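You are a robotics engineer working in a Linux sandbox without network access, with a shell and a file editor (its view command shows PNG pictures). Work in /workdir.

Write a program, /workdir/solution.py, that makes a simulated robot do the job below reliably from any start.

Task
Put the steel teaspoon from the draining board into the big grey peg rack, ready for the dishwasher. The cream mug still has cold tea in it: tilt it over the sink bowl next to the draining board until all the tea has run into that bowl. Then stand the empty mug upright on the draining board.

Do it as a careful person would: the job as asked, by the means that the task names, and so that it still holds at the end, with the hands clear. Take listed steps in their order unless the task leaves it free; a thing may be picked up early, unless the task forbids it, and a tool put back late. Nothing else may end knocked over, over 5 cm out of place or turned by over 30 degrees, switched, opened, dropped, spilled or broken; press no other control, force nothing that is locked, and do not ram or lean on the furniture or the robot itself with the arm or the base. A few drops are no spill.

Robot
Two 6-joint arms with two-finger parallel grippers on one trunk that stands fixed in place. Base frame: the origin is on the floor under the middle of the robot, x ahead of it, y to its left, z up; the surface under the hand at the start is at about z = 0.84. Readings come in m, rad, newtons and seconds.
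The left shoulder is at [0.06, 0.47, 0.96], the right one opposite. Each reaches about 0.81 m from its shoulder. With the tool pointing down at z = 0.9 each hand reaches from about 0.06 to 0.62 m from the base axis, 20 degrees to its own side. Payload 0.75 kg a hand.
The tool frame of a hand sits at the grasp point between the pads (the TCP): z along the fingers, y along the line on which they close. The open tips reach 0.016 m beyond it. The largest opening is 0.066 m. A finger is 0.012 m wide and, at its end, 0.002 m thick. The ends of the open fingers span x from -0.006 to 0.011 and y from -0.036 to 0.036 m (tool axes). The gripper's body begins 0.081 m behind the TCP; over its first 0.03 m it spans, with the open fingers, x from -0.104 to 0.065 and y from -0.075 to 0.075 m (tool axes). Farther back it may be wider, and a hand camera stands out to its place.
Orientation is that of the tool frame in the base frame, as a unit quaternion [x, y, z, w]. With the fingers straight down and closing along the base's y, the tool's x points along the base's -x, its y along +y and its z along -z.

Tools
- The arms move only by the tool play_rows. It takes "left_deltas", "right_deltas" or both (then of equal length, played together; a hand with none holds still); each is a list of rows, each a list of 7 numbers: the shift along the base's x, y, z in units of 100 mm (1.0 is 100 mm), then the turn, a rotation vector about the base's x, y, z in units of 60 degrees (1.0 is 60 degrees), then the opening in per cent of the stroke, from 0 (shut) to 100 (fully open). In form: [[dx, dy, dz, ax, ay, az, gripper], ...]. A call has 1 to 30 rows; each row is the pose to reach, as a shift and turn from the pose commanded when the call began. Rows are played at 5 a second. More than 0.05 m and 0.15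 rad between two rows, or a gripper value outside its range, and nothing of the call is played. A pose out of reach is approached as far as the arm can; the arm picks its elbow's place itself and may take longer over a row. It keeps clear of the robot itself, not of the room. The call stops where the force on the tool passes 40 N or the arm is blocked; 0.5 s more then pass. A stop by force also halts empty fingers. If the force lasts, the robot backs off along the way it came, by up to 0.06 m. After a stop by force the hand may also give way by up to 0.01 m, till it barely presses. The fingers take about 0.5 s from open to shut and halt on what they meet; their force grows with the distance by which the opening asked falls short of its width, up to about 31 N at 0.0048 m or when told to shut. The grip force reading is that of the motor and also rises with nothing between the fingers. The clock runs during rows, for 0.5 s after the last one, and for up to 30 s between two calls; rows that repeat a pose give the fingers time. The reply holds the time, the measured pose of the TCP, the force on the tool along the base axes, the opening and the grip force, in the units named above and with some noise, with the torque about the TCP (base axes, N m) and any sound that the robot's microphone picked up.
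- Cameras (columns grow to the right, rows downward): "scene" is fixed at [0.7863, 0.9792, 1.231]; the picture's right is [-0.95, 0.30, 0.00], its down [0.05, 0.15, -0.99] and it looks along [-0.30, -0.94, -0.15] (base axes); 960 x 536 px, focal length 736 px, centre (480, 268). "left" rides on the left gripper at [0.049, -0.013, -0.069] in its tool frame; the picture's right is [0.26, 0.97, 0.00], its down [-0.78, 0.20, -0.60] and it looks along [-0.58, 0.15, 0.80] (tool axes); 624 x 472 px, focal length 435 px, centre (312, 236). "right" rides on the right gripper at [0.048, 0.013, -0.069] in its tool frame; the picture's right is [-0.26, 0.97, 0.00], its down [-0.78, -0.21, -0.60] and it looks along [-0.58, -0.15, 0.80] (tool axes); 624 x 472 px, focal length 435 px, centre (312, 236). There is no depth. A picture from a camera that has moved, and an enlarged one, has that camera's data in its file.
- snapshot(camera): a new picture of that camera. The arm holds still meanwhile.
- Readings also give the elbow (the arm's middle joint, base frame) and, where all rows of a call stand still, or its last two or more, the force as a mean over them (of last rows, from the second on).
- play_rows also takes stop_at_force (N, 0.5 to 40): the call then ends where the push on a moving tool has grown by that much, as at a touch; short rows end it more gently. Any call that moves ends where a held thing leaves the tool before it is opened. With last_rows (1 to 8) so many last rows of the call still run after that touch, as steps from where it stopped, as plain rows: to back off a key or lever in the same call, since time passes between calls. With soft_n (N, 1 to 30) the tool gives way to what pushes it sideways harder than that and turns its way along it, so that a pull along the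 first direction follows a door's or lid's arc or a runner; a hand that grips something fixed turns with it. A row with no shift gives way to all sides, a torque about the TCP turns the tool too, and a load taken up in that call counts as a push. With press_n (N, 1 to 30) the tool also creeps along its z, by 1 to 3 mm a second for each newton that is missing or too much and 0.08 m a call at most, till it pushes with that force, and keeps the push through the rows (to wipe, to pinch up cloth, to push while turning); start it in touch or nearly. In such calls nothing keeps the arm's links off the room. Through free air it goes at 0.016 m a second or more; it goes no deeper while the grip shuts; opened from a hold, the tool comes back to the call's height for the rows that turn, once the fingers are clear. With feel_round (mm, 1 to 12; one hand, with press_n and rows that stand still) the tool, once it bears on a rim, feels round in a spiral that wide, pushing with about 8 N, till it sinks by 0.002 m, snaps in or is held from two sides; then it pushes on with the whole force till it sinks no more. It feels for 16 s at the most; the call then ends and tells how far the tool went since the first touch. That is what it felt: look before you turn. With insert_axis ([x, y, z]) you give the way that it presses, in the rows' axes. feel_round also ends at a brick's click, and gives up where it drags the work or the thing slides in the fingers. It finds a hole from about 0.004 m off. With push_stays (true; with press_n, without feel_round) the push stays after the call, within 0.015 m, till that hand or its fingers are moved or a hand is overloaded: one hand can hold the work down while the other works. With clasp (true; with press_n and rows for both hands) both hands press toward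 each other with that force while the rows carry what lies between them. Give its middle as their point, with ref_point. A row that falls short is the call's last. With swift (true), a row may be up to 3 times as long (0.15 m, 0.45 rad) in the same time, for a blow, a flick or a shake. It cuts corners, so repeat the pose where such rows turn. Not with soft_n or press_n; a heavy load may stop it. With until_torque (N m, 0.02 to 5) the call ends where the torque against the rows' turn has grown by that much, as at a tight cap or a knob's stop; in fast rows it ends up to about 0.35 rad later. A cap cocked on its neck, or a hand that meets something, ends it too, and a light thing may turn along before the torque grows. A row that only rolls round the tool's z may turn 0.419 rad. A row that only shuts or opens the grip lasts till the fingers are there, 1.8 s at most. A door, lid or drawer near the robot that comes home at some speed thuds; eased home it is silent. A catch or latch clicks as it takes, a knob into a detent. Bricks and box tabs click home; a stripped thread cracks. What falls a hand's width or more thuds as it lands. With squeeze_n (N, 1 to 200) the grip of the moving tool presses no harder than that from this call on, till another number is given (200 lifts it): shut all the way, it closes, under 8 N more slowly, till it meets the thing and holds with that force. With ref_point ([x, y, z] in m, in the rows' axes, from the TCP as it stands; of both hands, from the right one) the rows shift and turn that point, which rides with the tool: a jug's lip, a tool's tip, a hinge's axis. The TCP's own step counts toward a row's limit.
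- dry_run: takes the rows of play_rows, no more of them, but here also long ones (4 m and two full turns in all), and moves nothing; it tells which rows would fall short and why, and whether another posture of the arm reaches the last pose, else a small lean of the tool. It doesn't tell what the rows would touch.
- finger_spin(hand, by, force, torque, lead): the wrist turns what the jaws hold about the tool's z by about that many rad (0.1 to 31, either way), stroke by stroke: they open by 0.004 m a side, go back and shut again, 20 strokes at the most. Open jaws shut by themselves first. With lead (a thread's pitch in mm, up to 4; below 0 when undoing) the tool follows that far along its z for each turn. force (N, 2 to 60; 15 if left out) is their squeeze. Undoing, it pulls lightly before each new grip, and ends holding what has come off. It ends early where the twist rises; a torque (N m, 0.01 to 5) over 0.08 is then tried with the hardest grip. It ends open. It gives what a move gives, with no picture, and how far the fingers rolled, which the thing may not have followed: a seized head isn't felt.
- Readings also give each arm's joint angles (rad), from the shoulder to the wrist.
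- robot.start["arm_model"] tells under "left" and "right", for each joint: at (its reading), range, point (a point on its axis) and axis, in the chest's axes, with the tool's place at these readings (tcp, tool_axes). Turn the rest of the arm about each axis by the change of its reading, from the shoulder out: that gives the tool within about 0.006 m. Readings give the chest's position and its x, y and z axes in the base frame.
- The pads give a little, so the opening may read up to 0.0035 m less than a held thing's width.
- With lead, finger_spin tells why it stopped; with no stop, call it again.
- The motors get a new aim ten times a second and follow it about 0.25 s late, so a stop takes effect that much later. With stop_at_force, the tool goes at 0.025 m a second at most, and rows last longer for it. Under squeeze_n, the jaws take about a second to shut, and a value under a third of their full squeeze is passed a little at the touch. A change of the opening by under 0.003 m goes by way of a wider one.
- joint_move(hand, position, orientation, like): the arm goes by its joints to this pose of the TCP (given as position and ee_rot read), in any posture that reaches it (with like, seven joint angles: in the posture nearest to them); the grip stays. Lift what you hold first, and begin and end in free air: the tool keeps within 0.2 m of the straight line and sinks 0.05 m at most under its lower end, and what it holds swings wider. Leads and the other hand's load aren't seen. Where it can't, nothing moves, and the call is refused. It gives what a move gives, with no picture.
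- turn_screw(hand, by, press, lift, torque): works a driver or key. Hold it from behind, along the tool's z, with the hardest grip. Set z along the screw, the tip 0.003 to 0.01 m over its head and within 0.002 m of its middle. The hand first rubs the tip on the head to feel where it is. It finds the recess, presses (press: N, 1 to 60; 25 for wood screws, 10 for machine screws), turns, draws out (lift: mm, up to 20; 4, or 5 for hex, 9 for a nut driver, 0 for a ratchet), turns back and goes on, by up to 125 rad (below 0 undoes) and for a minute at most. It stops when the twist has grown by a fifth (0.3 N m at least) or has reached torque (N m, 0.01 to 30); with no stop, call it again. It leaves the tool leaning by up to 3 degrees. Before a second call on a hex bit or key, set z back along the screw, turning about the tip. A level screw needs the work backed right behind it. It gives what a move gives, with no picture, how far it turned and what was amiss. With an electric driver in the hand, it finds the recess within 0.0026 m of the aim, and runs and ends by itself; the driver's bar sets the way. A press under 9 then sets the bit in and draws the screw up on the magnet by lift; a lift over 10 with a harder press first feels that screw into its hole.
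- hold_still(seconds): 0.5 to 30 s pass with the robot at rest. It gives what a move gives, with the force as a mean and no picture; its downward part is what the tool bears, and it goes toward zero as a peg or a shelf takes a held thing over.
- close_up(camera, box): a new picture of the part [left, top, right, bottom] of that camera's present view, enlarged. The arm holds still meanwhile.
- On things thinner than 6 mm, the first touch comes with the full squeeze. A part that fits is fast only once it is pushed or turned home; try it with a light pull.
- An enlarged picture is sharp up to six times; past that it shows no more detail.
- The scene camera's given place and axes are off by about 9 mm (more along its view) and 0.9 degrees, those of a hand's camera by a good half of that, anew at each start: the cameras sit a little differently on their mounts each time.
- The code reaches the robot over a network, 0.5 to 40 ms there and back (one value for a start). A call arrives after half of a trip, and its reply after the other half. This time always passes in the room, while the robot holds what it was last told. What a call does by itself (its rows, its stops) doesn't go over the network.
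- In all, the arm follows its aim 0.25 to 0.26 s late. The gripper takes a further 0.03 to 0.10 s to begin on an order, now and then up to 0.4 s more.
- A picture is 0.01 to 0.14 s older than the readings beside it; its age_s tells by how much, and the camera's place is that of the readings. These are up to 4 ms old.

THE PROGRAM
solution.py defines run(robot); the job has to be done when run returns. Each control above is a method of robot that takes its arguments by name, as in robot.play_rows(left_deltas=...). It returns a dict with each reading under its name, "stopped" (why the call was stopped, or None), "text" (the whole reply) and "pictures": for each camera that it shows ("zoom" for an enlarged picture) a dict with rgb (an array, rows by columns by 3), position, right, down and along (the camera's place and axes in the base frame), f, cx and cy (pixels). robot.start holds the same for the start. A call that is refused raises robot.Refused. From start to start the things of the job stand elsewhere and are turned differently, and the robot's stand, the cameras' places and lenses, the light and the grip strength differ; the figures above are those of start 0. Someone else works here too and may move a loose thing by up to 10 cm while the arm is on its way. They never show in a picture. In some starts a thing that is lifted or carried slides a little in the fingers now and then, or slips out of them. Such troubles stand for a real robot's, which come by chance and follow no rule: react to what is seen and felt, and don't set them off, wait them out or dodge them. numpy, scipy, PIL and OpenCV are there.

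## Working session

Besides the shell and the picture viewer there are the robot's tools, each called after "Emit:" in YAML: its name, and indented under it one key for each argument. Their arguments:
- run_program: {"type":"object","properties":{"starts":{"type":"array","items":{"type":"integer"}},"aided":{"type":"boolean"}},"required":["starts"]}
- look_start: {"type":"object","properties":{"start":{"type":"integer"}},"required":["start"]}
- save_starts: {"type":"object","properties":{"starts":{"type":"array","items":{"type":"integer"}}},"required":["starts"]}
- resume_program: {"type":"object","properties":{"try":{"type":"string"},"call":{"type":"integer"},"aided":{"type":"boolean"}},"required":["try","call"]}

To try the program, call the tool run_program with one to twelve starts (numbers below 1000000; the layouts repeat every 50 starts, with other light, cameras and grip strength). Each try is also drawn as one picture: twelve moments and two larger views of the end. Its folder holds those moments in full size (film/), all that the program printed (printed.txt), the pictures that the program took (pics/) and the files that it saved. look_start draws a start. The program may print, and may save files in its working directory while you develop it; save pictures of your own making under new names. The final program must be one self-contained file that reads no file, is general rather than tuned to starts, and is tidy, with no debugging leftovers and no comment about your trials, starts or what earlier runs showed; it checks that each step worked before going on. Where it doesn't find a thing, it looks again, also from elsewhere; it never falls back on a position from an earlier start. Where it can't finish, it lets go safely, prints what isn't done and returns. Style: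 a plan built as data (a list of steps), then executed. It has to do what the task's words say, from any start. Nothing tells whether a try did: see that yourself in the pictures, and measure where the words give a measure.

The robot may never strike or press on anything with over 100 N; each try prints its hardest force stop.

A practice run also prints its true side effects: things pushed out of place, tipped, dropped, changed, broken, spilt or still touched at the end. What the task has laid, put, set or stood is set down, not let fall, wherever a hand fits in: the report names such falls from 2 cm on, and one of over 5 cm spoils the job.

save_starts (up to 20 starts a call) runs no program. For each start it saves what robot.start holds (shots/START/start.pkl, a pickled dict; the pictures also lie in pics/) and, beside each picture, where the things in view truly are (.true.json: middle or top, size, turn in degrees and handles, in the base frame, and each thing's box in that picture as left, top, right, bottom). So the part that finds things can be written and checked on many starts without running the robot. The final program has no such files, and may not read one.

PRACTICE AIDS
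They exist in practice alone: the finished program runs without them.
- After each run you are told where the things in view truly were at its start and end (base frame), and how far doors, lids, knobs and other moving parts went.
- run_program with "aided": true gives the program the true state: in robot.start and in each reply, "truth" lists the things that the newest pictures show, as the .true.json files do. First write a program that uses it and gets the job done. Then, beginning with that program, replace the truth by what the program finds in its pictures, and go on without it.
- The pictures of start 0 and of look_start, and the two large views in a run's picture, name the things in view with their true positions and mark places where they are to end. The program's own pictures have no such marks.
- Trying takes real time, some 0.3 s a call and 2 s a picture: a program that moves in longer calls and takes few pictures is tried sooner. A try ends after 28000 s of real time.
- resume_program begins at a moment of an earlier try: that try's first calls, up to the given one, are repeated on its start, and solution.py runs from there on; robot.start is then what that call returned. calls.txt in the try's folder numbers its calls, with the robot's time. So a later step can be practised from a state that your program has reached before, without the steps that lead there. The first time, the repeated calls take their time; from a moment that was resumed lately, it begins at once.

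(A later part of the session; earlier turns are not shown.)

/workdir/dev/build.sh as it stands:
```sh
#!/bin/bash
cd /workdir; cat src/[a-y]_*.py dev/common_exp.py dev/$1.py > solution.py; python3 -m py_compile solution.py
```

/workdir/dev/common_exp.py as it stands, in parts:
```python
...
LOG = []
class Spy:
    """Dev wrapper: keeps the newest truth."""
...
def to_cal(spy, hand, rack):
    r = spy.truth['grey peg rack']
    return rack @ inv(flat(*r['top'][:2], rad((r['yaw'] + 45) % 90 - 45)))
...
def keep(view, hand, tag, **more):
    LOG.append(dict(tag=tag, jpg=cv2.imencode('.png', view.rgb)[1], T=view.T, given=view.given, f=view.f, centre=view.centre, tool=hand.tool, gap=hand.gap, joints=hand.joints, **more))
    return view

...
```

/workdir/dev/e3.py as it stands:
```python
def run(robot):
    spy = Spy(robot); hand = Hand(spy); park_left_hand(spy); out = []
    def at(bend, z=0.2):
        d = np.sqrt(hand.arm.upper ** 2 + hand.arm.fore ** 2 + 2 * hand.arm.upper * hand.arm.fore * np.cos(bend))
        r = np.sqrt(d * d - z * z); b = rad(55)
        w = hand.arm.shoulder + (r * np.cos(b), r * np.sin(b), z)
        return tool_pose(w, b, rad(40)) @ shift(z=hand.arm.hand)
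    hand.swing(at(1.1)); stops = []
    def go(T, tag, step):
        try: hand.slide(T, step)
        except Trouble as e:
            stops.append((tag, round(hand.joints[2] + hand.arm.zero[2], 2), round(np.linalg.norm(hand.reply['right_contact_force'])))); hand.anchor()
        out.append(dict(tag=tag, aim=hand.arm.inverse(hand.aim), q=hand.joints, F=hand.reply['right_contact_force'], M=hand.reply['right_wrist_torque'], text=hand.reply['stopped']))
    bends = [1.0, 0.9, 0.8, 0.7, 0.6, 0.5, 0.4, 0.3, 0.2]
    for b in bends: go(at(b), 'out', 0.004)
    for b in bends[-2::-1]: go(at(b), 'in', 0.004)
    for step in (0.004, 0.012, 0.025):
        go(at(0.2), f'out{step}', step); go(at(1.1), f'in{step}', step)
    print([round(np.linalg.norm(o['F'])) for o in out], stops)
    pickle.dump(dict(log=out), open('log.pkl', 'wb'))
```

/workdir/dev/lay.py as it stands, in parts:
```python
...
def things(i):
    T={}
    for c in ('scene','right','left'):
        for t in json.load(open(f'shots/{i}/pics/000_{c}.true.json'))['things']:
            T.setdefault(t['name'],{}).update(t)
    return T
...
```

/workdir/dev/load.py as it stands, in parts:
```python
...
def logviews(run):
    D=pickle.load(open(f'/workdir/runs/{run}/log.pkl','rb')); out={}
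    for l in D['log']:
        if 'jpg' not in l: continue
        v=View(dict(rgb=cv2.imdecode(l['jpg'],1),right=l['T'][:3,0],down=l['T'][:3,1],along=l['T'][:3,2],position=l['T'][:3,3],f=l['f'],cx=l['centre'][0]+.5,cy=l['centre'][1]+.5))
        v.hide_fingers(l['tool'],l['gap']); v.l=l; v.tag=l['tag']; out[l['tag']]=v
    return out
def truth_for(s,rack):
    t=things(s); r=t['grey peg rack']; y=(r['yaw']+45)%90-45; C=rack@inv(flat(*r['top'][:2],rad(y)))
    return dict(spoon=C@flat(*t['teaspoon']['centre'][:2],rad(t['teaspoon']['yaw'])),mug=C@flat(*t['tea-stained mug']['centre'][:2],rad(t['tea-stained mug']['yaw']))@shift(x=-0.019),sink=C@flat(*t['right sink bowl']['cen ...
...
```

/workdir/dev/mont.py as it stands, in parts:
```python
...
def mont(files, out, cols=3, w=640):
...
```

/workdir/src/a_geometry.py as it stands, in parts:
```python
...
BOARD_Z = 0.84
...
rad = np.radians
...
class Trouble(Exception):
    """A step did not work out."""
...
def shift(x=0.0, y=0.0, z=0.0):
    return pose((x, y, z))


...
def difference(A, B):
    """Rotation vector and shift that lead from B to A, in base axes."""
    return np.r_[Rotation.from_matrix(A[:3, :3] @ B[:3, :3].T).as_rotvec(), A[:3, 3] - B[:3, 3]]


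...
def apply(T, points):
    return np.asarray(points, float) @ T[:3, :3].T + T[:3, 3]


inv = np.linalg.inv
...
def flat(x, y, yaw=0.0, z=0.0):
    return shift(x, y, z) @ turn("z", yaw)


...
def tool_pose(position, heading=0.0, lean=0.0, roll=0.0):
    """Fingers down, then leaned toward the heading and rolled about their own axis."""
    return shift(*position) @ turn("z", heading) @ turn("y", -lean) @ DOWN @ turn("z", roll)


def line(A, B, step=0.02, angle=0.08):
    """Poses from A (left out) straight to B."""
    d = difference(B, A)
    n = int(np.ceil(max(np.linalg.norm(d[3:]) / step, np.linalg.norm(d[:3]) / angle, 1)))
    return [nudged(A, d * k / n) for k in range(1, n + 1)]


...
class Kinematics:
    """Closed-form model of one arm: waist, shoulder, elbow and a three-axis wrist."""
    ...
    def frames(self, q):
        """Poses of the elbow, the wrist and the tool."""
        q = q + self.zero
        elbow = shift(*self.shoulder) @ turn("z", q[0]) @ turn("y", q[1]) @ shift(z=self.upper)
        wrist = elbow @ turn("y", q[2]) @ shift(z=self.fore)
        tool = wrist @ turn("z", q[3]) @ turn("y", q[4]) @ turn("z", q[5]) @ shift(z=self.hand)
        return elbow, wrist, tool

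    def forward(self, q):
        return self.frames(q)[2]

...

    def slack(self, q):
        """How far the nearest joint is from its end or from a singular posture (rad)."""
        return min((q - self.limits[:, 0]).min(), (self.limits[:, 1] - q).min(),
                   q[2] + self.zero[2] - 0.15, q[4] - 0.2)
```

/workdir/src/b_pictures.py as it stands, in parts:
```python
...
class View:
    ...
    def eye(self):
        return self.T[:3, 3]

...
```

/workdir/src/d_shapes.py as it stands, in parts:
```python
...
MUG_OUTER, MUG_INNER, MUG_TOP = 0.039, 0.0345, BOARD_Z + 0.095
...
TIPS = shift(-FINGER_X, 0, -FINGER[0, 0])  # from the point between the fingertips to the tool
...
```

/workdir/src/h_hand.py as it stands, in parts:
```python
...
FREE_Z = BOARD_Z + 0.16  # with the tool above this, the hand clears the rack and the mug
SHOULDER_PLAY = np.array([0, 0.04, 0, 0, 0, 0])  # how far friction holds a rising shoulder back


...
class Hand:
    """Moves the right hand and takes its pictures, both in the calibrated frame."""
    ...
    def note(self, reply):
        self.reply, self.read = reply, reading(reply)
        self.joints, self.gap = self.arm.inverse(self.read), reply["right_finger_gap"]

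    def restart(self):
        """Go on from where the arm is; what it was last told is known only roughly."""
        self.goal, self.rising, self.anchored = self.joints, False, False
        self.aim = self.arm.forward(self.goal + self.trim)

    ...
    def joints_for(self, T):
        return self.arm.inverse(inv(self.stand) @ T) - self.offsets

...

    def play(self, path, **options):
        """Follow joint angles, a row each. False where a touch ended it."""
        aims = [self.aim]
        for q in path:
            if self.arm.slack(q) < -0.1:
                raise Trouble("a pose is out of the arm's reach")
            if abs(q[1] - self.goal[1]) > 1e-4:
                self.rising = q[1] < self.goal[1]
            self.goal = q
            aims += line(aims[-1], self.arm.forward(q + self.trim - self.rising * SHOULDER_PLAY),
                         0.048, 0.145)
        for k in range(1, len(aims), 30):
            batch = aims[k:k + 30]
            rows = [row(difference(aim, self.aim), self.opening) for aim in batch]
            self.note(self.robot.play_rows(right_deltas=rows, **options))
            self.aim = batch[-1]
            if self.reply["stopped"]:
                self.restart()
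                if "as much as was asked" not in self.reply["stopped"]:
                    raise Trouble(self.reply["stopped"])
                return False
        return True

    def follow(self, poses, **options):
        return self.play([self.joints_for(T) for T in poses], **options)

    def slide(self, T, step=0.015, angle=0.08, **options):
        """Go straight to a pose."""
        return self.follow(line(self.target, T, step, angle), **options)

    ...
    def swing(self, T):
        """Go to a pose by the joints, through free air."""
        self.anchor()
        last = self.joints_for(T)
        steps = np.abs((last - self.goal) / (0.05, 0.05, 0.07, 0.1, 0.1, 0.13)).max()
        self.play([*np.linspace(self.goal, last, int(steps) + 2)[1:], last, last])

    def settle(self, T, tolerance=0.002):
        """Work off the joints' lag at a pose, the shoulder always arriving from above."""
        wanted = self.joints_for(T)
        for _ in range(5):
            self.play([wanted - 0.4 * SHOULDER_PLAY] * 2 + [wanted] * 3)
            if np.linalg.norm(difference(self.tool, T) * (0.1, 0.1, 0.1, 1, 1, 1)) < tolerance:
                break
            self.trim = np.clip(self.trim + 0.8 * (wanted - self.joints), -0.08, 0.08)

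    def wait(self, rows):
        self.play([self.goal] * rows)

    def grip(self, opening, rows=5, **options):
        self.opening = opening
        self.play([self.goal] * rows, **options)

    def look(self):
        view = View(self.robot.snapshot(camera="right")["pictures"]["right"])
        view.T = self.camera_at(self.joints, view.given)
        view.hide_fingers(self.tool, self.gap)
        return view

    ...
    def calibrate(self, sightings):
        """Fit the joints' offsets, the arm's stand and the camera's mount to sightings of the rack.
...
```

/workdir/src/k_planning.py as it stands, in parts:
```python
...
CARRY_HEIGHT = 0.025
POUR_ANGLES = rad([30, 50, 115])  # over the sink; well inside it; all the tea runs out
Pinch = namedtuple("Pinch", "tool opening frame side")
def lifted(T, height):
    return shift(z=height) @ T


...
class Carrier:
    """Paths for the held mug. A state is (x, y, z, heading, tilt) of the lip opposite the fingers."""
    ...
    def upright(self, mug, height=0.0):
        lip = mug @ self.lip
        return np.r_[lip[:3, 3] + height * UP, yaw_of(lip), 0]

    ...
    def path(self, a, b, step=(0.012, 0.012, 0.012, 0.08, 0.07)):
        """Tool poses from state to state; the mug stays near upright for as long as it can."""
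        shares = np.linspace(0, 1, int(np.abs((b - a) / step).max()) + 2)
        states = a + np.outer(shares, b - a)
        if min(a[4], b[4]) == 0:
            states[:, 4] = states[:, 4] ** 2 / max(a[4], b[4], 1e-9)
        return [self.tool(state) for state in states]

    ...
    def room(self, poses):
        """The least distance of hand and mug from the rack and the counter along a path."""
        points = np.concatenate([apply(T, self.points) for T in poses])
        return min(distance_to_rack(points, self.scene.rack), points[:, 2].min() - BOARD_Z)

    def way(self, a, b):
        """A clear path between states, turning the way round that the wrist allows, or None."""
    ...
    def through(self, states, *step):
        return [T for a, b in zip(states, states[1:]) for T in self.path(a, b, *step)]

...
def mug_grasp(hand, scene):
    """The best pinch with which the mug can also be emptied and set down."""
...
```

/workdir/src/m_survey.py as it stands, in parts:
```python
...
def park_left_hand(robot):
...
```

```bash
cd /workdir; cat > dev/t22.py <<'E'
exec(open('/workdir/dev/load.py').read())
def jac(arm,q,i):
    T=arm.frames(q)[i]; J=[]
    for k in range(6):
        d=np.zeros(6); d[k]=1e-5; x=difference(arm.frames(q+d)[i],T)/1e-5; J.append(np.r_[x[3:],x[:3]])
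    return np.array(J).T
arm=Kinematics(pickle.load(open('shots/0/start.pkl','rb')),'right')
for s in (0,3):
    L=pickle.load(open(f'runs/011_start{s}/log.pkl','rb'))['log']
    for l in L:
        q=l['q']; F=np.array(l['F']); J=jac(arm,q,1)[:3,:3]; sv=np.linalg.svd(J)[1]
        print(l['tag'],round(q[2]+arm.zero[2],2),'err',((l['aim']-q)*1000).round(0)[[1,2,4]],'JtF',(J.T@F).round(2)[1:],'|F|',round(np.linalg.norm(F)),'smin',sv[-1].round(3), 'M',np.linalg.norm(l['M']).round(2))
E
python3 dev/t22.py
```

```text
out 1.02 err [ -1. -24.  11.] JtF [-1.99  1.87] |F| 20 smin 0.132 M 0.4
out 0.92 err [ -1. -25.  10.] JtF [-1.78  2.09] |F| 22 smin 0.121 M 0.38
out 0.83 err [ -2. -27.  13.] JtF [-1.68  1.95] |F| 23 smin 0.109 M 0.4
out 0.72 err [ -2. -25.  10.] JtF [-1.22  2.14] |F| 26 smin 0.096 M 0.38
out 0.63 err [ -1. -27.  12.] JtF [-2.17  1.39] |F| 27 smin 0.084 M 0.36
out 0.53 err [ -1. -30.  14.] JtF [-2.49  1.06] |F| 29 smin 0.071 M 0.36
out 0.44 err [  5. -39.  17.] JtF [-1.91  1.11] |F| 31 smin 0.059 M 0.37
out 0.35 err [  8. -47.  23.] JtF [-1.68  0.77] |F| 31 smin 0.047 M 0.38
out 0.25 err [  9. -50.  24.] JtF [-1.87  0.16] |F| 29 smin 0.034 M 0.41
in 0.3 err [-53.  -4.  -3.] JtF [4.03 0.35] |F| 37 smin 0.041 M 0.42
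in 0.4 err [-57.   3.  -6.] JtF [ 4.24 -0.12] |F| 38 smin 0.054 M 0.46
in 0.5 err [-52.  -4.  -3.] JtF [ 3.95 -0.6 ] |F| 34 smin 0.068 M 0.42
in 0.59 err [-58.   8.  -9.] JtF [ 3.68 -1.1 ] |F| 34 smin 0.079 M 0.41
in 0.7 err [-54.   2.  -8.] JtF [ 4.21 -0.99] |F| 31 smin 0.093 M 0.44
in 0.81 err [-49.  -8.   2.] JtF [ 4.13 -1.18] |F| 28 smin 0.106 M 0.41
in 0.9 err [-50.   1.  -6.] JtF [ 3.73 -1.43] |F| 26 smin 0.118 M 0.42
in 1.0 err [-47.   1.  -8.] JtF [ 3.46 -1.8 ] |F| 25 smin 0.129 M 0.45
out0.004 0.26 err [ 14. -60.  28.] JtF [-2.31 -0.  ] |F| 29 smin 0.035 M 0.38
in0.004 1.1 err [-48.   5. -11.] JtF [ 3.8  -1.55] |F| 23 smin 0.14 M 0.41
out0.012 0.2 err [-13.   4.  -8.] JtF [-2.34 -0.39] |F| 26 smin 0.027 M 0.31
in0.012 1.1 err [-48.   2.  -4.] JtF [ 3.51 -1.79] |F| 23 smin 0.141 M 0.42
out0.025 0.21 err [-13.  -9.  -3.] JtF [-1.69 -0.05] |F| 25 smin 0.028 M 0.24
in0.025 1.09 err [-47.   6. -14.] JtF [ 2.93 -1.73] |F| 21 smin 0.14 M 0.35
out 1.02 err [ -5. -17.  -1.] JtF [-1.54  2.69] |F| 24 smin 0.131 M 0.4
out 0.91 err [-11.  -7.  -4.] JtF [-1.86  2.47] |F| 26 smin 0.119 M 0.41
out 0.82 err [ -7. -15.   0.] JtF [-1.7   2.42] |F| 27 smin 0.107 M 0.38
out 0.71 err [ -8. -12.  -1.] JtF [-2.34  2.  ] |F| 30 smin 0.094 M 0.38
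out 0.61 err [-10. -12.  -3.] JtF [-2.23  1.78] |F| 32 smin 0.082 M 0.39
out 0.52 err [ -7. -19.   2.] JtF [-1.68  1.78] |F| 34 smin 0.07 M 0.37
out 0.42 err [ -5. -22.   3.] JtF [-2.2   1.17] |F| 36 smin 0.057 M 0.35
out 0.32 err [ -6. -22.   3.] JtF [-1.88  0.79] |F| 36 smin 0.043 M 0.39
out 0.22 err [ -9. -16.   1.] JtF [-2.03  0.03] |F| 32 smin 0.029 M 0.35
in 0.3 err [-51.  -4.  -1.] JtF [3.58 0.02] |F| 39 smin 0.041 M 0.45
in 0.4 err [-7. -7.  4.] JtF [-2.07 -0.71] |F| 6 smin 0.054 M 0.26
in 0.44 err [-8. -2. -0.] JtF [-1.87 -0.84] |F| 3 smin 0.059 M 0.23
in 0.6 err [-51.   1.  -7.] JtF [ 4.03 -1.17] |F| 36 smin 0.08 M 0.4
in 0.69 err [-54.   9. -12.] JtF [ 3.38 -1.59] |F| 32 smin 0.092 M 0.44
in 0.79 err [-51.   6. -11.] JtF [ 3.12 -1.94] |F| 30 smin 0.105 M 0.42
in 0.89 err [-51.   9. -14.] JtF [ 3.55 -1.9 ] |F| 29 smin 0.117 M 0.45
in 0.99 err [-51.   9. -11.] JtF [ 3.26 -1.92] |F| 25 smin 0.128 M 0.47
out0.004 0.22 err [ -5. -23.   5.] JtF [-1.71  0.21] |F| 31 smin 0.03 M 0.34
in0.004 1.09 err [-48.   6.  -9.] JtF [ 3.14 -2.13] |F| 24 smin 0.14 M 0.45
out0.012 0.24 err [  1. -37.  12.] JtF [-2.42 -0.07] |F| 32 smin 0.032 M 0.37
in0.012 1.1 err [-48.   2.  -1.] JtF [ 3.18 -2.  ] |F| 23 smin 0.141 M 0.44
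out0.025 0.24 err [  1. -39.  13.] JtF [-1.58  0.26] |F| 29 smin 0.032 M 0.16
in0.025 1.1 err [-49.   5.  -7.] JtF [ 3.02 -1.99] |F| 23 smin 0.14 M 0.41
```

```bash
cd /workdir; python3 - <<'E'
s=open('src/h_hand.py').read()
s=s.replace('''SHOULDER_PLAY = np.array([0, 0.04, 0, 0, 0, 0])  # how far friction holds a rising shoulder back
''','''PLAY = np.array([0, 0.042, 0.016, 0, 0, 0])  # how far friction holds a rising joint back
SHOULDER, ELBOW = 1, 2
STRETCHED = 0.85  # with the elbow bent less than this, friction can read as a blow
''')
s=s.replace('''        self.goal, self.rising, self.anchored = self.joints, False, False
''','''        self.goal, self.rising, self.anchored = self.joints, np.zeros(6), False
''')
old=s[s.index('    def play(self'):s.index('        for k in range(1, len(aims), 30)')]
new='''    def orders(self, q):
        """What the joints have to be told, row by row, to go on to q in spite of their friction.

        Near full stretch, shoulder and elbow take turns and are eased off in between.
        """
        start, self.goal = self.goal, q
        moving = np.abs(q - start) > 1e-4
        if min(self.arm.bend(start), self.arm.bend(q)) > STRETCHED:
            self.rising = np.where(moving, q < start, self.rising)
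            return [q - self.rising * PLAY]
        self.rising, rows = np.full(6, 0.5), []
        stairs = int(np.abs(q - start)[[SHOULDER, ELBOW]].max() / 0.04) + 1
        turns = sorted((j for j in (SHOULDER, ELBOW) if moving[j]), key=lambda j: q[j] - start[j])
        for a, b in itertools.pairwise(np.linspace(start, q, stairs + 1)):
            eased = (a + b) / 2 - PLAY / 2
            eased[turns] = (a - PLAY / 2)[turns]
            for j in turns:
                driven = eased.copy()
                driven[j], eased[j] = b[j] - (b[j] < a[j]) * PLAY[j], b[j] - PLAY[j] / 2
                rows += [driven, driven, eased.copy()]
        return rows[:-1] + [q - PLAY / 2]

    def play(self, path, **options):
        """Follow joint angles. False where a touch ended it."""
        aims = [self.aim]
        for q in path:
            if self.arm.slack(q) < -0.1:
                raise Trouble("a pose is out of the arm's reach")
            for order in self.orders(q):
                aims += line(aims[-1], self.arm.forward(order + self.trim), 0.048, 0.145)
'''
s=s.replace(old,new).replace('0.4 * SHOULDER_PLAY','0.4 * PLAY')
open('src/h_hand.py','w').write(s)
s=open('src/a_geometry.py').read()
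s=s.replace('''    def slack(self, q):''','''    def bend(self, q):
        return q[2] + self.zero[2]

    def slack(self, q):''').replace("q[2] + self.zero[2] - 0.15","self.bend(q) - 0.15")
open('src/a_geometry.py','w').write(s)
s=open('dev/e3.py').read()
s=s.replace("    print([round","""    n = len(out)
    for b in bends + bends[-2::-1]:
        T = at(b); r = spy.joint_move(hand='right', position=T[:3, 3].tolist(), orientation=Rotation.from_matrix(T[:3, :3]).as_quat().tolist(), like=list(hand.reply['right_joint angles']))
        hand.note(r); print(round(np.linalg.norm(r['right_contact_force'])), '!' if r['stopped'] else '', end=' ')
    print([list(((o['goal'] - o['q']) * 1000).round().astype(int)[1:3].tolist()) for o in out])
    print([round""").replace("tag=tag,","tag=tag, goal=hand.goal,")
open('dev/e3.py','w').write(s)
E
dev/build.sh e3
```

```text
(no output)
```

Emit:
run_program:
  starts: [0,3]
  aided: true

```text
start 0: the program ran to its end; ended at 256 s after 64 calls; force stops 0; side effects: none; picture: runs/012_start0/film.png
truly, at the start (base frame, m): teaspoon middle [0.387, -0.077, 0.846], turned 5.0 degrees; grey peg rack top [0.624, -0.416, 0.852], turned -90.0 degrees; tea-stained mug middle [0.569, -0.076, 0.887], turned 75.0 degrees; right sink bowl middle [0.604, 0.239, 0.69], turned -90.0 degrees; draining board top [0.59, -0.35, 0.84], turned -90.0 degrees; grey peg rack middle [0.624, -0.416, 0.891], turned -90.0 degrees
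truly, at the end (base frame, m): teaspoon middle [0.387, -0.077, 0.846], turned 5.0 degrees; tea-stained mug middle [0.569, -0.076, 0.887], turned 75.0 degrees; right sink bowl middle [0.604, 0.239, 0.69], turned -90.0 degrees
21  21  24  25  28  29  32  32  28  26  37  35  33  30  28  26  24  [[-4, 0], [-2, -6], [-5, 6], [-4, -5], [-12, 16], [-1, -8], [3, -17], [-17, 16], [-6, 8], [-9, 11], [-15, 12], [-9, -5], [-3, -2], [-6, 9], [-9, -1], [-9, 5], [-6, 4], [16, -41], [-4, -1], [-2, 3], [-3, -7], [-21, 36], [-10, 12]]
[20, 23, 6, 13, 1, 4, 4, 12, 19, 18, 19, 21, 11, 19, 8, 26, 25, 18, 23, 20, 22, 11, 21] []

start 3: the program ran to its end; ended at 199 s after 58 calls; force stops 4, the hardest at 40 N; side effects: none; picture: runs/012_start3/film.png
truly, at the start (base frame, m): teaspoon middle [0.436, -0.082, 0.846], turned 2.0 degrees; grey peg rack top [0.679, -0.366, 0.852], turned -90.0 degrees; tea-stained mug middle [0.592, -0.049, 0.887], turned 164.0 degrees; right sink bowl middle [0.654, 0.289, 0.69], turned -90.0 degrees; draining board top [0.64, -0.3, 0.84], turned -90.0 degrees
truly, at the end (base frame, m): teaspoon middle [0.436, -0.082, 0.846], turned 2.0 degrees; tea-stained mug middle [0.592, -0.049, 0.887], turned 164.0 degrees; right sink bowl middle [0.654, 0.289, 0.69], turned -90.0 degrees
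26  24  26  30  31  33  34  35  31  39  39  32 ! 35  33  31  28  26  [[-5, 0], [-10, 6], [-9, 2], [-5, 4], [5, -14], [-7, 10], [-11, 9], [-3, -12], [-24, 17], [-11, -9], [-10, -4], [-2, -8], [-19, -3], [-18, 3], [-12, 4], [-6, 2], [-6, 6], [-15, 5], [-6, 8], [-7, 19], [-10, 0], [13, -14], [-7, -4]]
[24, 26, 15, 9, 17, 29, 19, 23, 24, 18, 5, 8, 30, 12, 2, 28, 26, 20, 24, 25, 7, 19, 5] [('in', np.float64(0.39), 15), ('in0.012', np.float64(0.4), 7), ('in0.025', np.float64(0.39), 31)]
```

```bash
cd /workdir; cat dev/t20.py; cat > dev/t23.py <<'E'
exec(open('/workdir/dev/load.py').read())
from types import SimpleNamespace as NS
V=logviews('010_start0'); l=V['lifted'].l
R=type('R',(),dict(start=pickle.load(open('shots/0/start.pkl','rb')))); hand=Hand(R); hand.offsets=rad([0,.5,-.2,-.9,-2.6,-7.7])
C=l['C']; rack=V['racked'].l['rack']; t=truth_for(0,rack); sc=NS(rack=rack,mug=t['mug'],spoon=t['spoon'],sink=t['sink']@shift(-.256,-.26))
pinch,states=mug_grasp(hand,sc); car=Carrier(hand,sc,pinch); way=car.way(car.upright(sc.mug,CARRY_HEIGHT),states[0])
Q=np.array([hand.joints_for(T) for T in way+car.through(states,(1,1,1,1,.2))]); Q[:,2]+=hand.arm.zero[2]; print(len(way)); print(Q[:,1:3].round(2).T); print(l['joints'], states.round(2))
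E
python3 dev/t23.py
```

```text
exec(open('dev/load.py').read())
from types import SimpleNamespace as NS
for s in range(40):
    R=type('R',(),dict(start=pickle.load(open(f'/workdir/shots/{s}/start.pkl','rb')))); h=Hand(R)
    r=things(s)['grey peg rack']; rack=flat(*r['top'][:2],rad((r['yaw']+45)%90-45)); t=truth_for(s,rack); sc=NS(rack=rack,spoon=t['spoon'],mug=t['mug'],sink=t['sink']@shift(-0.256,-0.26))
    t0=time.time()
    try: p,S=mug_grasp(h,sc)
    except Trouble as e: print(s,e); continue
    T=sc.mug@p.tool; c=Carrier(h,sc,p); st=c.plan_stand(S[0])
    P=apply(T,hand_points(p.opening)); e=S[2]; m=st[-1]@inv(p.tool)
    print(s,f"lean {np.degrees(np.arccos(-T[2,2])):.0f} hd {np.degrees(yaw_of(sc.mug@p.frame)):.0f} side {p.side} room {distance_to_rack(P,rack):.3f} {distance_to_mug(P,sc.mug):.3f} lip {apply(inv(sc.sink),S[0,:3])[:2].round(2)}{apply(inv(sc.sink),e[:3]).round(2)} {np.degrees(e[3]):.0f} sl {c.slack(c.through(S)):.2f} q {h.joints_for(c.tool(e)).round(1)} stand {(inv(sc.sink)@m)[:2,3].round(3)} {distance_to_rack(apply(m,MUG_POINTS),rack):.3f} {time.time()-t0:.1f}s")
17
[[0.79 0.78 0.77 0.77 0.77 0.78 0.79 0.8  0.82 0.83 0.85 0.86 0.87 0.87 0.86 0.85 0.83 0.83 0.89 0.97 0.97 0.88 0.85 0.85 0.88 0.92 0.98]
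 [0.58 0.6  0.61 0.6  0.59 0.57 0.55 0.52 0.48 0.45 0.42 0.39 0.36 0.35 0.36 0.38 0.42 0.42 0.37 0.29 0.29 0.51 0.65 0.74 0.8  0.83 0.83]]
[ 0.61854339  0.80399952  0.76753664  0.24231207  1.24787116 -0.41242255] [[0.43 0.05 0.97 0.52 0.52]
 [0.46 0.08 0.95 0.52 0.87]
 [0.46 0.08 0.95 0.52 2.01]]
```

```bash
cd /workdir; python3 - <<'E'
s=open('src/h_hand.py').read()
s=s.replace("0.042, 0.016, 0","0.044, 0.024, 0").replace("STRETCHED = 0.85","STRETCHED = 0.7").replace(".max() / 0.04) + 1",".max() / 0.11) + 1")
s=s.replace("rows += [driven, driven, eased.copy()]","rows += [driven] * 3 + [eased.copy()] * 3")
open('src/h_hand.py','w').write(s)
s=open('dev/e3.py').read()
s=s[:s.index("    bends = [")]+'''    bends = [0.7, 0.6, 0.5, 0.45, 0.4, 0.35, 0.3, 0.2]
    for k in range(3):
        for b in bends: go(at(b + 0.013 * k), 'out', 0.05)
        for b in bends[-2::-1]: go(at(b + 0.013 * k), 'in', 0.05)
    E = np.array([(o['goal'] - o['q']) * 1000 for o in out])[:, 1:3]
    print(np.percentile([np.linalg.norm(o['F']) for o in out], [50, 90, 100]).round(), stops, E.mean(0).round(), E.std(0).round())
    pickle.dump(dict(log=out), open('log.pkl', 'wb'))
'''
open('dev/e3.py','w').write(s)
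E
dev/build.sh e3
```

```text
(no output)
```

Emit:
run_program:
  starts: [3,4,5]

```text
start 3: the program ran to its end; ended at 136 s after 48 calls; force stops 1, the hardest at 40 N; side effects: none; picture: runs/013_start3/film.png
truly, at the start (base frame, m): teaspoon middle [0.436, -0.082, 0.846], turned 2.0 degrees; grey peg rack top [0.679, -0.366, 0.852], turned -90.0 degrees; tea-stained mug middle [0.592, -0.049, 0.887], turned 164.0 degrees; right sink bowl middle [0.654, 0.289, 0.69], turned -90.0 degrees; draining board top [0.64, -0.3, 0.84], turned -90.0 degrees
truly, at the end (base frame, m): teaspoon middle [0.436, -0.082, 0.846], turned 2.0 degrees; tea-stained mug middle [0.592, -0.049, 0.887], turned 164.0 degrees; right sink bowl middle [0.654, 0.289, 0.69], turned -90.0 degrees
[15. 27. 32.] [('in', np.float64(0.43), 18)] [-7.  3.] [ 7. 10.]

start 4: the program ran to its end; ended at 148 s after 50 calls; force stops 1, the hardest at 40 N; side effects: none; picture: runs/013_start4/film.png
truly, at the start (base frame, m): teaspoon middle [0.412, -0.026, 0.846], turned -55.0 degrees; grey peg rack top [0.67, -0.366, 0.852], turned -90.0 degrees; tea-stained mug middle [0.639, -0.038, 0.887], turned 172.0 degrees; right sink bowl middle [0.654, 0.289, 0.69], turned -90.0 degrees; draining board top [0.64, -0.3, 0.84], turned -90.0 degrees
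truly, at the end (base frame, m): teaspoon middle [0.412, -0.026, 0.846], turned -55.0 degrees; tea-stained mug middle [0.639, -0.038, 0.887], turned 172.0 degrees; right sink bowl middle [0.654, 0.289, 0.69], turned -90.0 degrees; draining board top [0.64, -0.3, 0.84], turned -90.0 degrees
[14. 26. 33.] [('in', np.float64(0.41), 26)] [-9.  5.] [ 9. 13.]

start 5: the program ran to its end; ended at 135 s after 48 calls; force stops 1, the hardest at 40 N; side effects: none; picture: runs/013_start5/film.png
truly, at the start (base frame, m): teaspoon middle [0.32, -0.109, 0.847], turned -90.0 degrees; grey peg rack top [0.534, -0.433, 0.852], turned -90.0 degrees; tea-stained mug middle [0.417, -0.083, 0.887], turned 18.0 degrees; right sink bowl middle [0.554, 0.239, 0.69], turned -90.0 degrees; draining board top [0.54, -0.35, 0.84], turned -90.0 degrees; grey peg rack middle [0.534, -0.433, 0.891], turned -90.0 degrees
truly, at the end (base frame, m): teaspoon middle [0.32, -0.109, 0.847], turned -90.0 degrees; tea-stained mug middle [0.417, -0.083, 0.887], turned 18.0 degrees; right sink bowl middle [0.554, 0.239, 0.69], turned -90.0 degrees; draining board top [0.54, -0.35, 0.84], turned -90.0 degrees
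truly, parts that move: swing spout turns from 0 (shut) to 125 (open) degrees: 0 at the start, 0 to 0 on the way, 0 at the end
[19. 32. 35.] [('in', np.float64(0.32), 30)] [-10.   6.] [10. 18.]
```

```bash
cd /workdir; python3 - <<'E'
s=open('src/h_hand.py').read()
old=s[s.index('    def orders(self'):s.index('        for k in range(1, len(aims), 30)')]
new='''    def play(self, path, **options):
        """Follow joint angles, a row each. False where a touch ended it."""
        aims = [self.aim]
        for q in path:
            if self.arm.slack(q) < -0.1:
                raise Trouble("a pose is out of the arm's reach")
            self.rising = np.where(np.abs(q - self.goal) > 1e-4, q < self.goal, self.rising)
            self.goal = q
            aims += line(aims[-1], self.arm.forward(q + self.trim - self.rising * PLAY), 0.048, 0.145)
'''
s=s.replace(old,new).replace("0.044, 0.024, 0","0.042, 0.014, 0").replace("SHOULDER, ELBOW = 1, 2\n","")
open('src/h_hand.py','w').write(s)
E
cat > dev/t24.py <<'E'
exec(open('/workdir/dev/load.py').read())
from types import SimpleNamespace as NS
R=type('R',(),dict(start=pickle.load(open('shots/0/start.pkl','rb')))); hand=Hand(R)
import collections
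print(collections.Counter(tuple(things(s)['right sink bowl']['centre'][:2]) for s in range(40)))
for sx,sy in [(.554,.189),(.604,.239),(.654,.239),(.604,.289),(.654,.289)]:
    sink=flat(sx-.256,sy-.26); rack=flat(sx,sy-.655); sc=NS(sink=sink,rack=rack); line_=[]
    for lean in (15,25,35,45,55,65):
        best={}
        for side,roll in itertools.product((-1,1),(0,np.pi)):
            along,radius,height,gap=0,0.037,MUG_TOP-0.02,0
            tool=tool_pose((along,side*radius,height),0,rad(lean),roll)@TIPS; c=Carrier(hand,sc,Pinch(tool,0.024,np.eye(4),side))
            for (x,inw),hd in itertools.product([(0.12,0),(0.1,0.02)],rad(np.arange(0,360,10))):
                near,lip=apply(sink,[(x-inw,x-inw,0),(x,x,0)])[:,:2]; z=BOARD_Z+0.09
                st=np.array([np.r_[near,MUG_TOP+.035,hd,POUR_ANGLES[0]],np.r_[lip,MUG_TOP+.01,hd,POUR_ANGLES[1]],np.r_[lip,z,hd,POUR_ANGLES[2]]])
                if any(hand.slack(c.tool(a))<0.03 for a in st): continue
                P=c.through(st,(1,1,1,1,.3))
                if c.slack(P)>0.03 and c.room(P)>0.02:
                    b=min(hand.arm.bend(hand.joints_for(T)) for T in P); best[x]=max(best.get(x,(0,)),(round(b,2),side,round(np.degrees(hd))))
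        line_.append(f"{lean}: "+' '.join(f"{best.get(x,(0,0,0))[0]:.2f}" for x in (0.12,0.1))+f" s{best.get(0.1,(0,0,0))[1]} h{best.get(0.1,(0,0,0))[2]}")
    print((sx,sy),' | '.join(line_))
d=sorted(np.hypot(*(np.array(things(s)['tea-stained mug']['centre'][:2])-0.019*np.array([np.cos(rad(things(s)['tea-stained mug']['yaw'])),np.sin(rad(things(s)['tea-stained mug']['yaw']))])-(0.06,-0.47))) for s in range(40)); print(np.round(d,2))
for r in (0.6,0.65,0.7,0.75):
    print(r,[round(hand.arm.bend(hand.joints_for(tool_pose((0.06+r,-0.47,MUG_TOP-0.02),0,rad(l))@TIPS)),2) for l in (15,25,35,45,55,65)])
E
python3 dev/t24.py
```

```text
Counter({(0.554, 0.239): 7, (0.604, 0.239): 6, (0.603, 0.239): 6, (0.604, 0.289): 5, (0.654, 0.289): 4, (0.603, 0.189): 4, (0.604, 0.189): 3, (0.554, 0.189): 2, (0.554, 0.289): 2, (0.603, 0.289): 1})
(0.554, 0.189) 15: 0.00 0.81 s-1 h90 | 25: 0.64 1.05 s-1 h70 | 35: 0.93 1.25 s-1 h70 | 45: 1.15 1.40 s-1 h70 | 55: 1.32 1.42 s-1 h50 | 65: 1.44 1.55 s-1 h50
(0.604, 0.239) 15: 0.00 0.00 s0 h0 | 25: 0.00 0.48 s-1 h70 | 35: 0.00 0.81 s-1 h70 | 45: 0.65 1.02 s-1 h70 | 55: 0.90 1.18 s-1 h60 | 65: 1.06 1.22 s-1 h50
(0.654, 0.239) 15: 0.00 0.00 s0 h0 | 25: 0.00 0.00 s0 h0 | 35: 0.00 0.52 s-1 h70 | 45: 0.00 0.77 s-1 h60 | 55: 0.70 0.97 s-1 h60 | 65: 0.88 0.91 s-1 h40
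(0.604, 0.289) 15: 0.00 0.00 s0 h0 | 25: 0.00 0.00 s0 h0 | 35: 0.00 0.31 s-1 h70 | 45: 0.00 0.69 s-1 h70 | 55: 0.53 0.90 s-1 h60 | 65: 0.78 0.92 s-1 h50
(0.654, 0.289) 15: 0.00 0.00 s0 h0 | 25: 0.00 0.00 s0 h0 | 35: 0.00 0.00 s0 h0 | 45: 0.00 0.34 s-1 h70 | 55: 0.00 0.63 s-1 h60 | 65: 0.47 0.76 s-1 h50
[0.51 0.51 0.54 0.54 0.55 0.56 0.56 0.57 0.57 0.58 0.58 0.58 0.59 0.59 0.59 0.59 0.59 0.6  0.6  0.61 0.61 0.61 0.62 0.62 0.63 0.63 0.63 0.64 0.64 0.64 0.65 0.65 0.67 0.67 0.69 0.69 0.69 0.7  0.71
 0.74]
0.6 [np.float64(0.68), np.float64(0.99), np.float64(1.22), np.float64(1.4), np.float64(1.55), np.float64(1.66)]
0.65 [np.float64(0.0), np.float64(0.57), np.float64(0.9), np.float64(1.13), np.float64(1.3), np.float64(1.43)]
0.7 [np.float64(0.0), np.float64(0.0), np.float64(0.4), np.float64(0.78), np.float64(1.0), np.float64(1.15)]
0.75 [np.float64(0.0), np.float64(0.0), np.float64(0.0), np.float64(0.0), np.float64(0.58), np.float64(0.8)]
```

```bash
cd /workdir; cat >> dev/common_exp.py <<'E'

def truly(spy, C, name='tea-stained mug'):
    spy.snapshot(camera='scene'); t = spy.truth[name]
    return C @ flat(*t['centre'][:2], rad(t['yaw'])) @ shift(x=-0.019), apply(C, t['centre']), t
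E
cat > dev/e4.py <<'E'
def run(robot):
    spy = Spy(robot); hand = Hand(spy)
    park_left_hand(spy)
    rack = calibrate(hand); C = to_cal(spy, hand, rack)
    for k, (lean, depth, along) in enumerate([(25, .025, .006), (40, .02, .009), (40, .014, .006), (55, .011, .008), (55, .016, .012), (47, .018, .01)]):
      try:
        mug, c, t = truly(spy, C); side = 1
        frame = flat(*mug[:2, 3], rad(50))
        height = MUG_TOP - depth + 0.006 * np.sin(rad(lean))
        T = frame @ tool_pose((along, side * 0.038, height), 0, rad(lean)) @ TIPS
        pinch = Pinch(inv(mug) @ T, 0.026, inv(mug) @ frame, side); car = Carrier(hand, NS(rack=rack), pinch)
        up = depth + 0.03
        hand.swing(lifted(T, up)); hand.grip(0.026, 2); hand.settle(lifted(T, up - 0.02)); hand.slide(T, 0.005); hand.settle(T)
        def say(tag):
            _, c, t = truly(spy, C); G = hand.tool @ inv(T)
            print(tag, (apply(inv(G @ frame), c) * 1000 - (0, 0, 887)).round().astype(int), f"y{t['yaw']:.0f} t{t['tilt']}", f'g{hand.gap * 1000:.1f}', end=' | ')
        print('\n', lean, depth, along, 'bend', hand.arm.bend(hand.joints).round(2), (difference(hand.tool, T)[3:] * 1000).round(), end=' '); say('down')
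        hand.grip(0, 7); say('shut'); keep(hand.look(), hand, f'shut{k}', C=C, truth=dict(spy.truth['tea-stained mug']))
        a = car.upright(mug, 0.04); hand.slide(car.tool(a), 0.006); say('up')
        b = a + (0, 0, 0.01, 0, rad(35)); hand.follow(car.path(a, b)); say('35'); hand.follow(car.path(b, a)); hand.wait(10); say('back')
        hand.settle(lifted(T, 0.015)); hand.slide(lifted(T, -0.002), 0.003); hand.grip(0.026, 5); say('open')
        hand.slide(lifted(T, up), 0.008)
      except Trouble as e:
        print('TROUBLE', e); break
    pickle.dump(dict(log=LOG), open('log.pkl', 'wb'))
E
dev/build.sh e4
```

```text
(no output)
```

Emit:
run_program:
  starts: [0]
  aided: true

```text
start 0: the program ran to its end; ended at 50 s after 31 calls; force stops 0; side effects: stained mug is still touched; picture: runs/014_start0/film.png
truly, at the start (base frame, m): teaspoon middle [0.387, -0.077, 0.846], turned 5.0 degrees; grey peg rack top [0.624, -0.416, 0.852], turned -90.0 degrees; tea-stained mug middle [0.569, -0.076, 0.887], turned 75.0 degrees; right sink bowl middle [0.604, 0.239, 0.69], turned -90.0 degrees; draining board top [0.59, -0.35, 0.84], turned -90.0 degrees; grey peg rack middle [0.624, -0.416, 0.891], turned -90.0 degrees
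truly, at the end (base frame, m): teaspoon middle [0.387, -0.077, 0.846], turned 5.0 degrees; tea-stained mug middle [0.568, -0.076, 0.92], turned 74.0 degrees; right sink bowl middle [0.604, 0.239, 0.69], turned -90.0 degrees; grey peg rack middle [0.624, -0.416, 0.891], turned -90.0 degrees; green-backed sponge middle [0.938, -0.035, 1.025]; steel wool scourer middle [0.935, -0.008, 1.049], turned -90.0 degrees; worn yellow sponge middle [0.932, 0.026, 0.862]
calib [0.2 0.3 0.2 0.6 0.4 0.4 0.5] [ 0.   0.4 -0.1 -0.9 -2.5 -7.5] [-3.2  1.3  7.5]

 25 0.025 0.006 bend 0.73 [-0. -1. -1.] down [18  8  1] y75 t0 g25.8 | shut [18  9  3] y74 t1 g4.4 | up [18  9  3] y74 t1 g4.4 | TROUBLE a pose is out of the arm's reach
```

```bash
cd /workdir; sed -i 's/b = a + (0, 0, 0.01, 0, rad(35))/b = a + (-0.08, 0, 0.02, 0, rad(35))/; s/\[(25, .025, .006), /[/' dev/e4.py; dev/build.sh e4
```

```text
(no output)
```

Emit:
run_program:
  starts: [0]
  aided: true

```text
start 0: the program ran to its end; ended at 52 s after 32 calls; force stops 0; side effects: stained mug tipped; stained mug was dropped, not set down; picture: runs/015_start0/film.png
truly, at the start (base frame, m): teaspoon middle [0.387, -0.077, 0.846], turned 5.0 degrees; grey peg rack top [0.624, -0.416, 0.852], turned -90.0 degrees; tea-stained mug middle [0.569, -0.076, 0.887], turned 75.0 degrees; right sink bowl middle [0.604, 0.239, 0.69], turned -90.0 degrees; draining board top [0.59, -0.35, 0.84], turned -90.0 degrees; grey peg rack middle [0.624, -0.416, 0.891], turned -90.0 degrees
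truly, at the end (base frame, m): teaspoon middle [0.387, -0.077, 0.846], turned 5.0 degrees; right sink bowl middle [0.604, 0.239, 0.69], turned -90.0 degrees; grey peg rack middle [0.624, -0.416, 0.891], turned -90.0 degrees
calib [0.2 0.1 0.4 0.4 0.6 0.4 0.3] [ 0.   0.4 -0.2 -0.9 -2.6 -7.6] [-3.2  0.6  8. ]

 40 0.02 0.009 bend 1.09 [-0. -1. -1.] down [19  9  1] y75 t0 g25.8 | shut [18 10  2] y74 t1 g5.4 | up [18 10  1] y73 t1 g5.4 | TROUBLE stopped in row 9 (right hand): the held thing left the tool; the commanded pose is now the measured one
```

```bash
cd /workdir; ls runs/015_start0 runs/015_start0/film runs/015_start0/pics; tail -8 runs/015_start0/calls.txt
```

```text
runs/015_start0:
calls.txt
film
film.png
log.pkl
pics
printed.txt
solution.py

runs/015_start0/film:
00_0s.png
01_8s.png
02_16s.png
03_23s.png
04_31s.png
05_31s.png
06_37s.png
07_42s.png
08_45s.png
09_48s.png
10_49s.png
11_52s.png

runs/015_start0/pics:
000_left.json
000_left.png
000_right.json
000_right.png
000_scene.json
000_scene.png
003_right.json
003_right.png
005_right.json
005_right.png
008_right.json
008_right.png
010_right.json
010_right.png
013_right.json
013_right.png
017_right.json
017_right.png
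020_right.json
020_right.png
021_scene.json
021_scene.png
032_scene.json
032_scene.png
034_scene.json
034_scene.png
035_right.json
035_right.png
037_scene.json
037_scene.png
25 45.4 s play_rows
26 45.4 s snapshot
27 47.5 s play_rows
28 47.5 s snapshot
29 47.5 s snapshot
30 49.5 s play_rows
31 49.5 s snapshot
32 51.7 s play_rows
```

View /workdir/runs/015_start0/film.png

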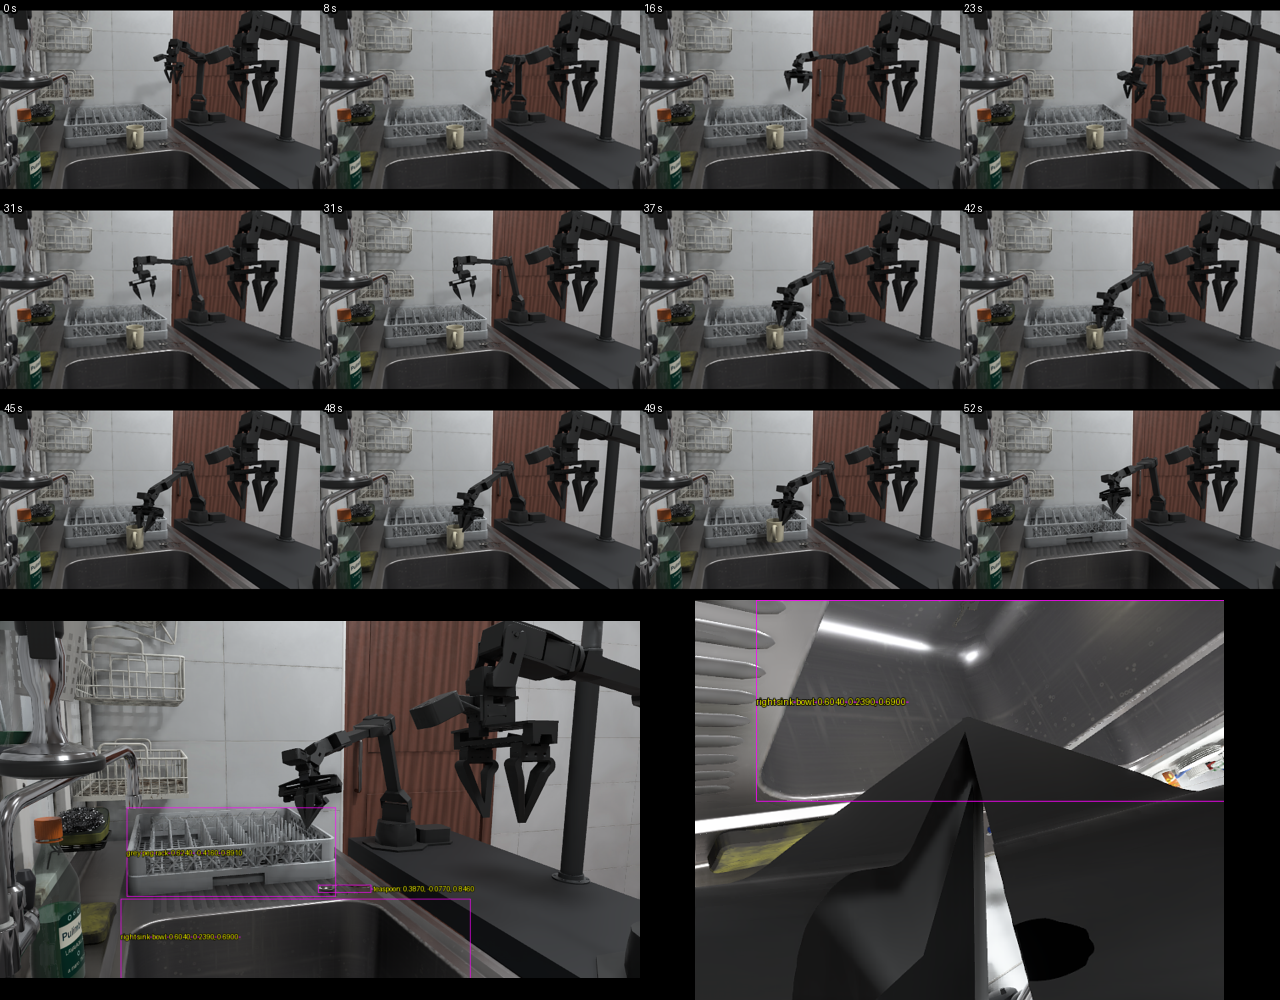

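```bash
cd /workdir; python3 - <<'E'
s=open('dev/e4.py').read()
s=s.replace("hand.follow(car.path(a, b)); say('35');","""P = car.path(a, b)
        for j in range(0, len(P), 2):
            hand.follow(P[j:j + 2]); say(f'r{j}'); keep(hand.look(), hand, f'r{k}_{j}')
        hand.wait(10); say('35');""")
open('dev/e4.py','w').write(s)
E
dev/build.sh e4
```

```text
(no output)
```

Emit:
run_program:
  starts: [0]
  aided: true

```text
start 0: the program ran to its end; ended at 143 s after 136 calls; force stops 0; side effects: stained mug tipped; teaspoon is still touched; stained mug was dropped, not set down; picture: runs/016_start0/film.png
truly, at the start (base frame, m): teaspoon middle [0.387, -0.077, 0.846], turned 5.0 degrees; grey peg rack top [0.624, -0.416, 0.852], turned -90.0 degrees; tea-stained mug middle [0.569, -0.076, 0.887], turned 75.0 degrees; right sink bowl middle [0.604, 0.239, 0.69], turned -90.0 degrees; draining board top [0.59, -0.35, 0.84], turned -90.0 degrees; grey peg rack middle [0.624, -0.416, 0.891], turned -90.0 degrees
truly, at the end (base frame, m): teaspoon middle [0.141, -0.211, 0.839], turned 6.0 degrees; right sink bowl middle [0.604, 0.239, 0.69], turned -90.0 degrees; grey peg rack middle [0.624, -0.416, 0.891], turned -90.0 degrees
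calib [0.2 0.1 0.2 0.6 0.5 0.2 0.2] [ 0.   0.3 -0.1 -0.9 -2.5 -7.7] [-3.4  1.1  7.3]

 40 0.02 0.009 bend 1.09 [ 0. -2.  2.] down [19 10 -2] y75 t0 g25.8 | shut [18 11  0] y73 t1 g5.1 | up [19 11 -1] y74 t1 g5.1 | r0 [19 10 -1] y74 t1 g5.1 | r2 [18 11 -1] y73 t4 g5.1 | r4 [19 11 -1] y73 t11 g5.1 | r6 [18 11 -1] y72 t21 g5.1 | r8 [23 10 -3] y69 t33 g4.4 | 35 [22  9 -4] y69 t34 g4.4 | back [25 11 -6] y75 t5 g3.7 | open [23 11 -7] y76 t0 g25.5 | 
 40 0.014 0.006 bend 1.04 [-1.  1. -1.] down [17  7  1] y76 t0 g25.5 | shut [17  9  2] y75 t2 g4.8 | up [17 11  2] y74 t1 g4.4 | r0 [16 11  1] y74 t2 g4.4 | r2 [17 11  1] y74 t5 g4.4 | r4 [18 11 -2] y75 t12 g4.1 | r6 [18 11 -2] y74 t22 g4.1 | r8 [17 10 -3] y71 t35 g3.7 | 35 [18 11 -3] y71 t35 g3.7 | back [17 11 -3] y75 t2 g4.1 | open [17 11 -1] y76 t0 g25.8 | 
 55 0.011 0.008 bend 1.31 [ 0. -1. -0.] down [17  9  0] y76 t0 g25.8 | shut [16  8  3] y71 t2 g5.1 | up [17  9  3] y71 t1 g5.1 | r0 [17 10  3] y71 t1 g5.1 | r2 [17  9  2] y71 t4 g5.1 | r4 [17  9  2] y70 t11 g5.1 | r6 [18  8 -7] y71 t20 g6.1 | TROUBLE stopped in row 2 (right hand): the held thing left the tool; the commanded pose is now the measured one
```

```bash
cd /workdir; cat > dev/t25.py <<'E'
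exec(open('/workdir/dev/load.py').read())
V=logviews('016_start0'); print(list(V))
ims=[V[k].rgb[...,::-1].copy() for k in ('shut0','r0_6','r0_8','shut2','r2_4','r2_6')]
F=sorted(glob.glob('runs/016_start0/pics/*scene.png'))
ims+=[cv2.imread(f)[220:440,300:620] for f in F[-3:]]
mont(ims,'dev/m1.png',3,420)
E
python3 dev/t25.py; tail -12 runs/016_start0/calls.txt
```

```text
['shut0', 'r0_0', 'r0_2', 'r0_4', 'r0_6', 'r0_8', 'shut1', 'r1_0', 'r1_2', 'r1_4', 'r1_6', 'r1_8', 'shut2', 'r2_0', 'r2_2', 'r2_4', 'r2_6']
125 138.3 s snapshot
126 138.3 s snapshot
127 139.3 s play_rows
128 139.3 s snapshot
129 139.3 s snapshot
130 140.2 s play_rows
131 140.2 s snapshot
132 140.3 s snapshot
133 141.2 s play_rows
134 141.2 s snapshot
135 141.2 s snapshot
136 142.6 s play_rows
```

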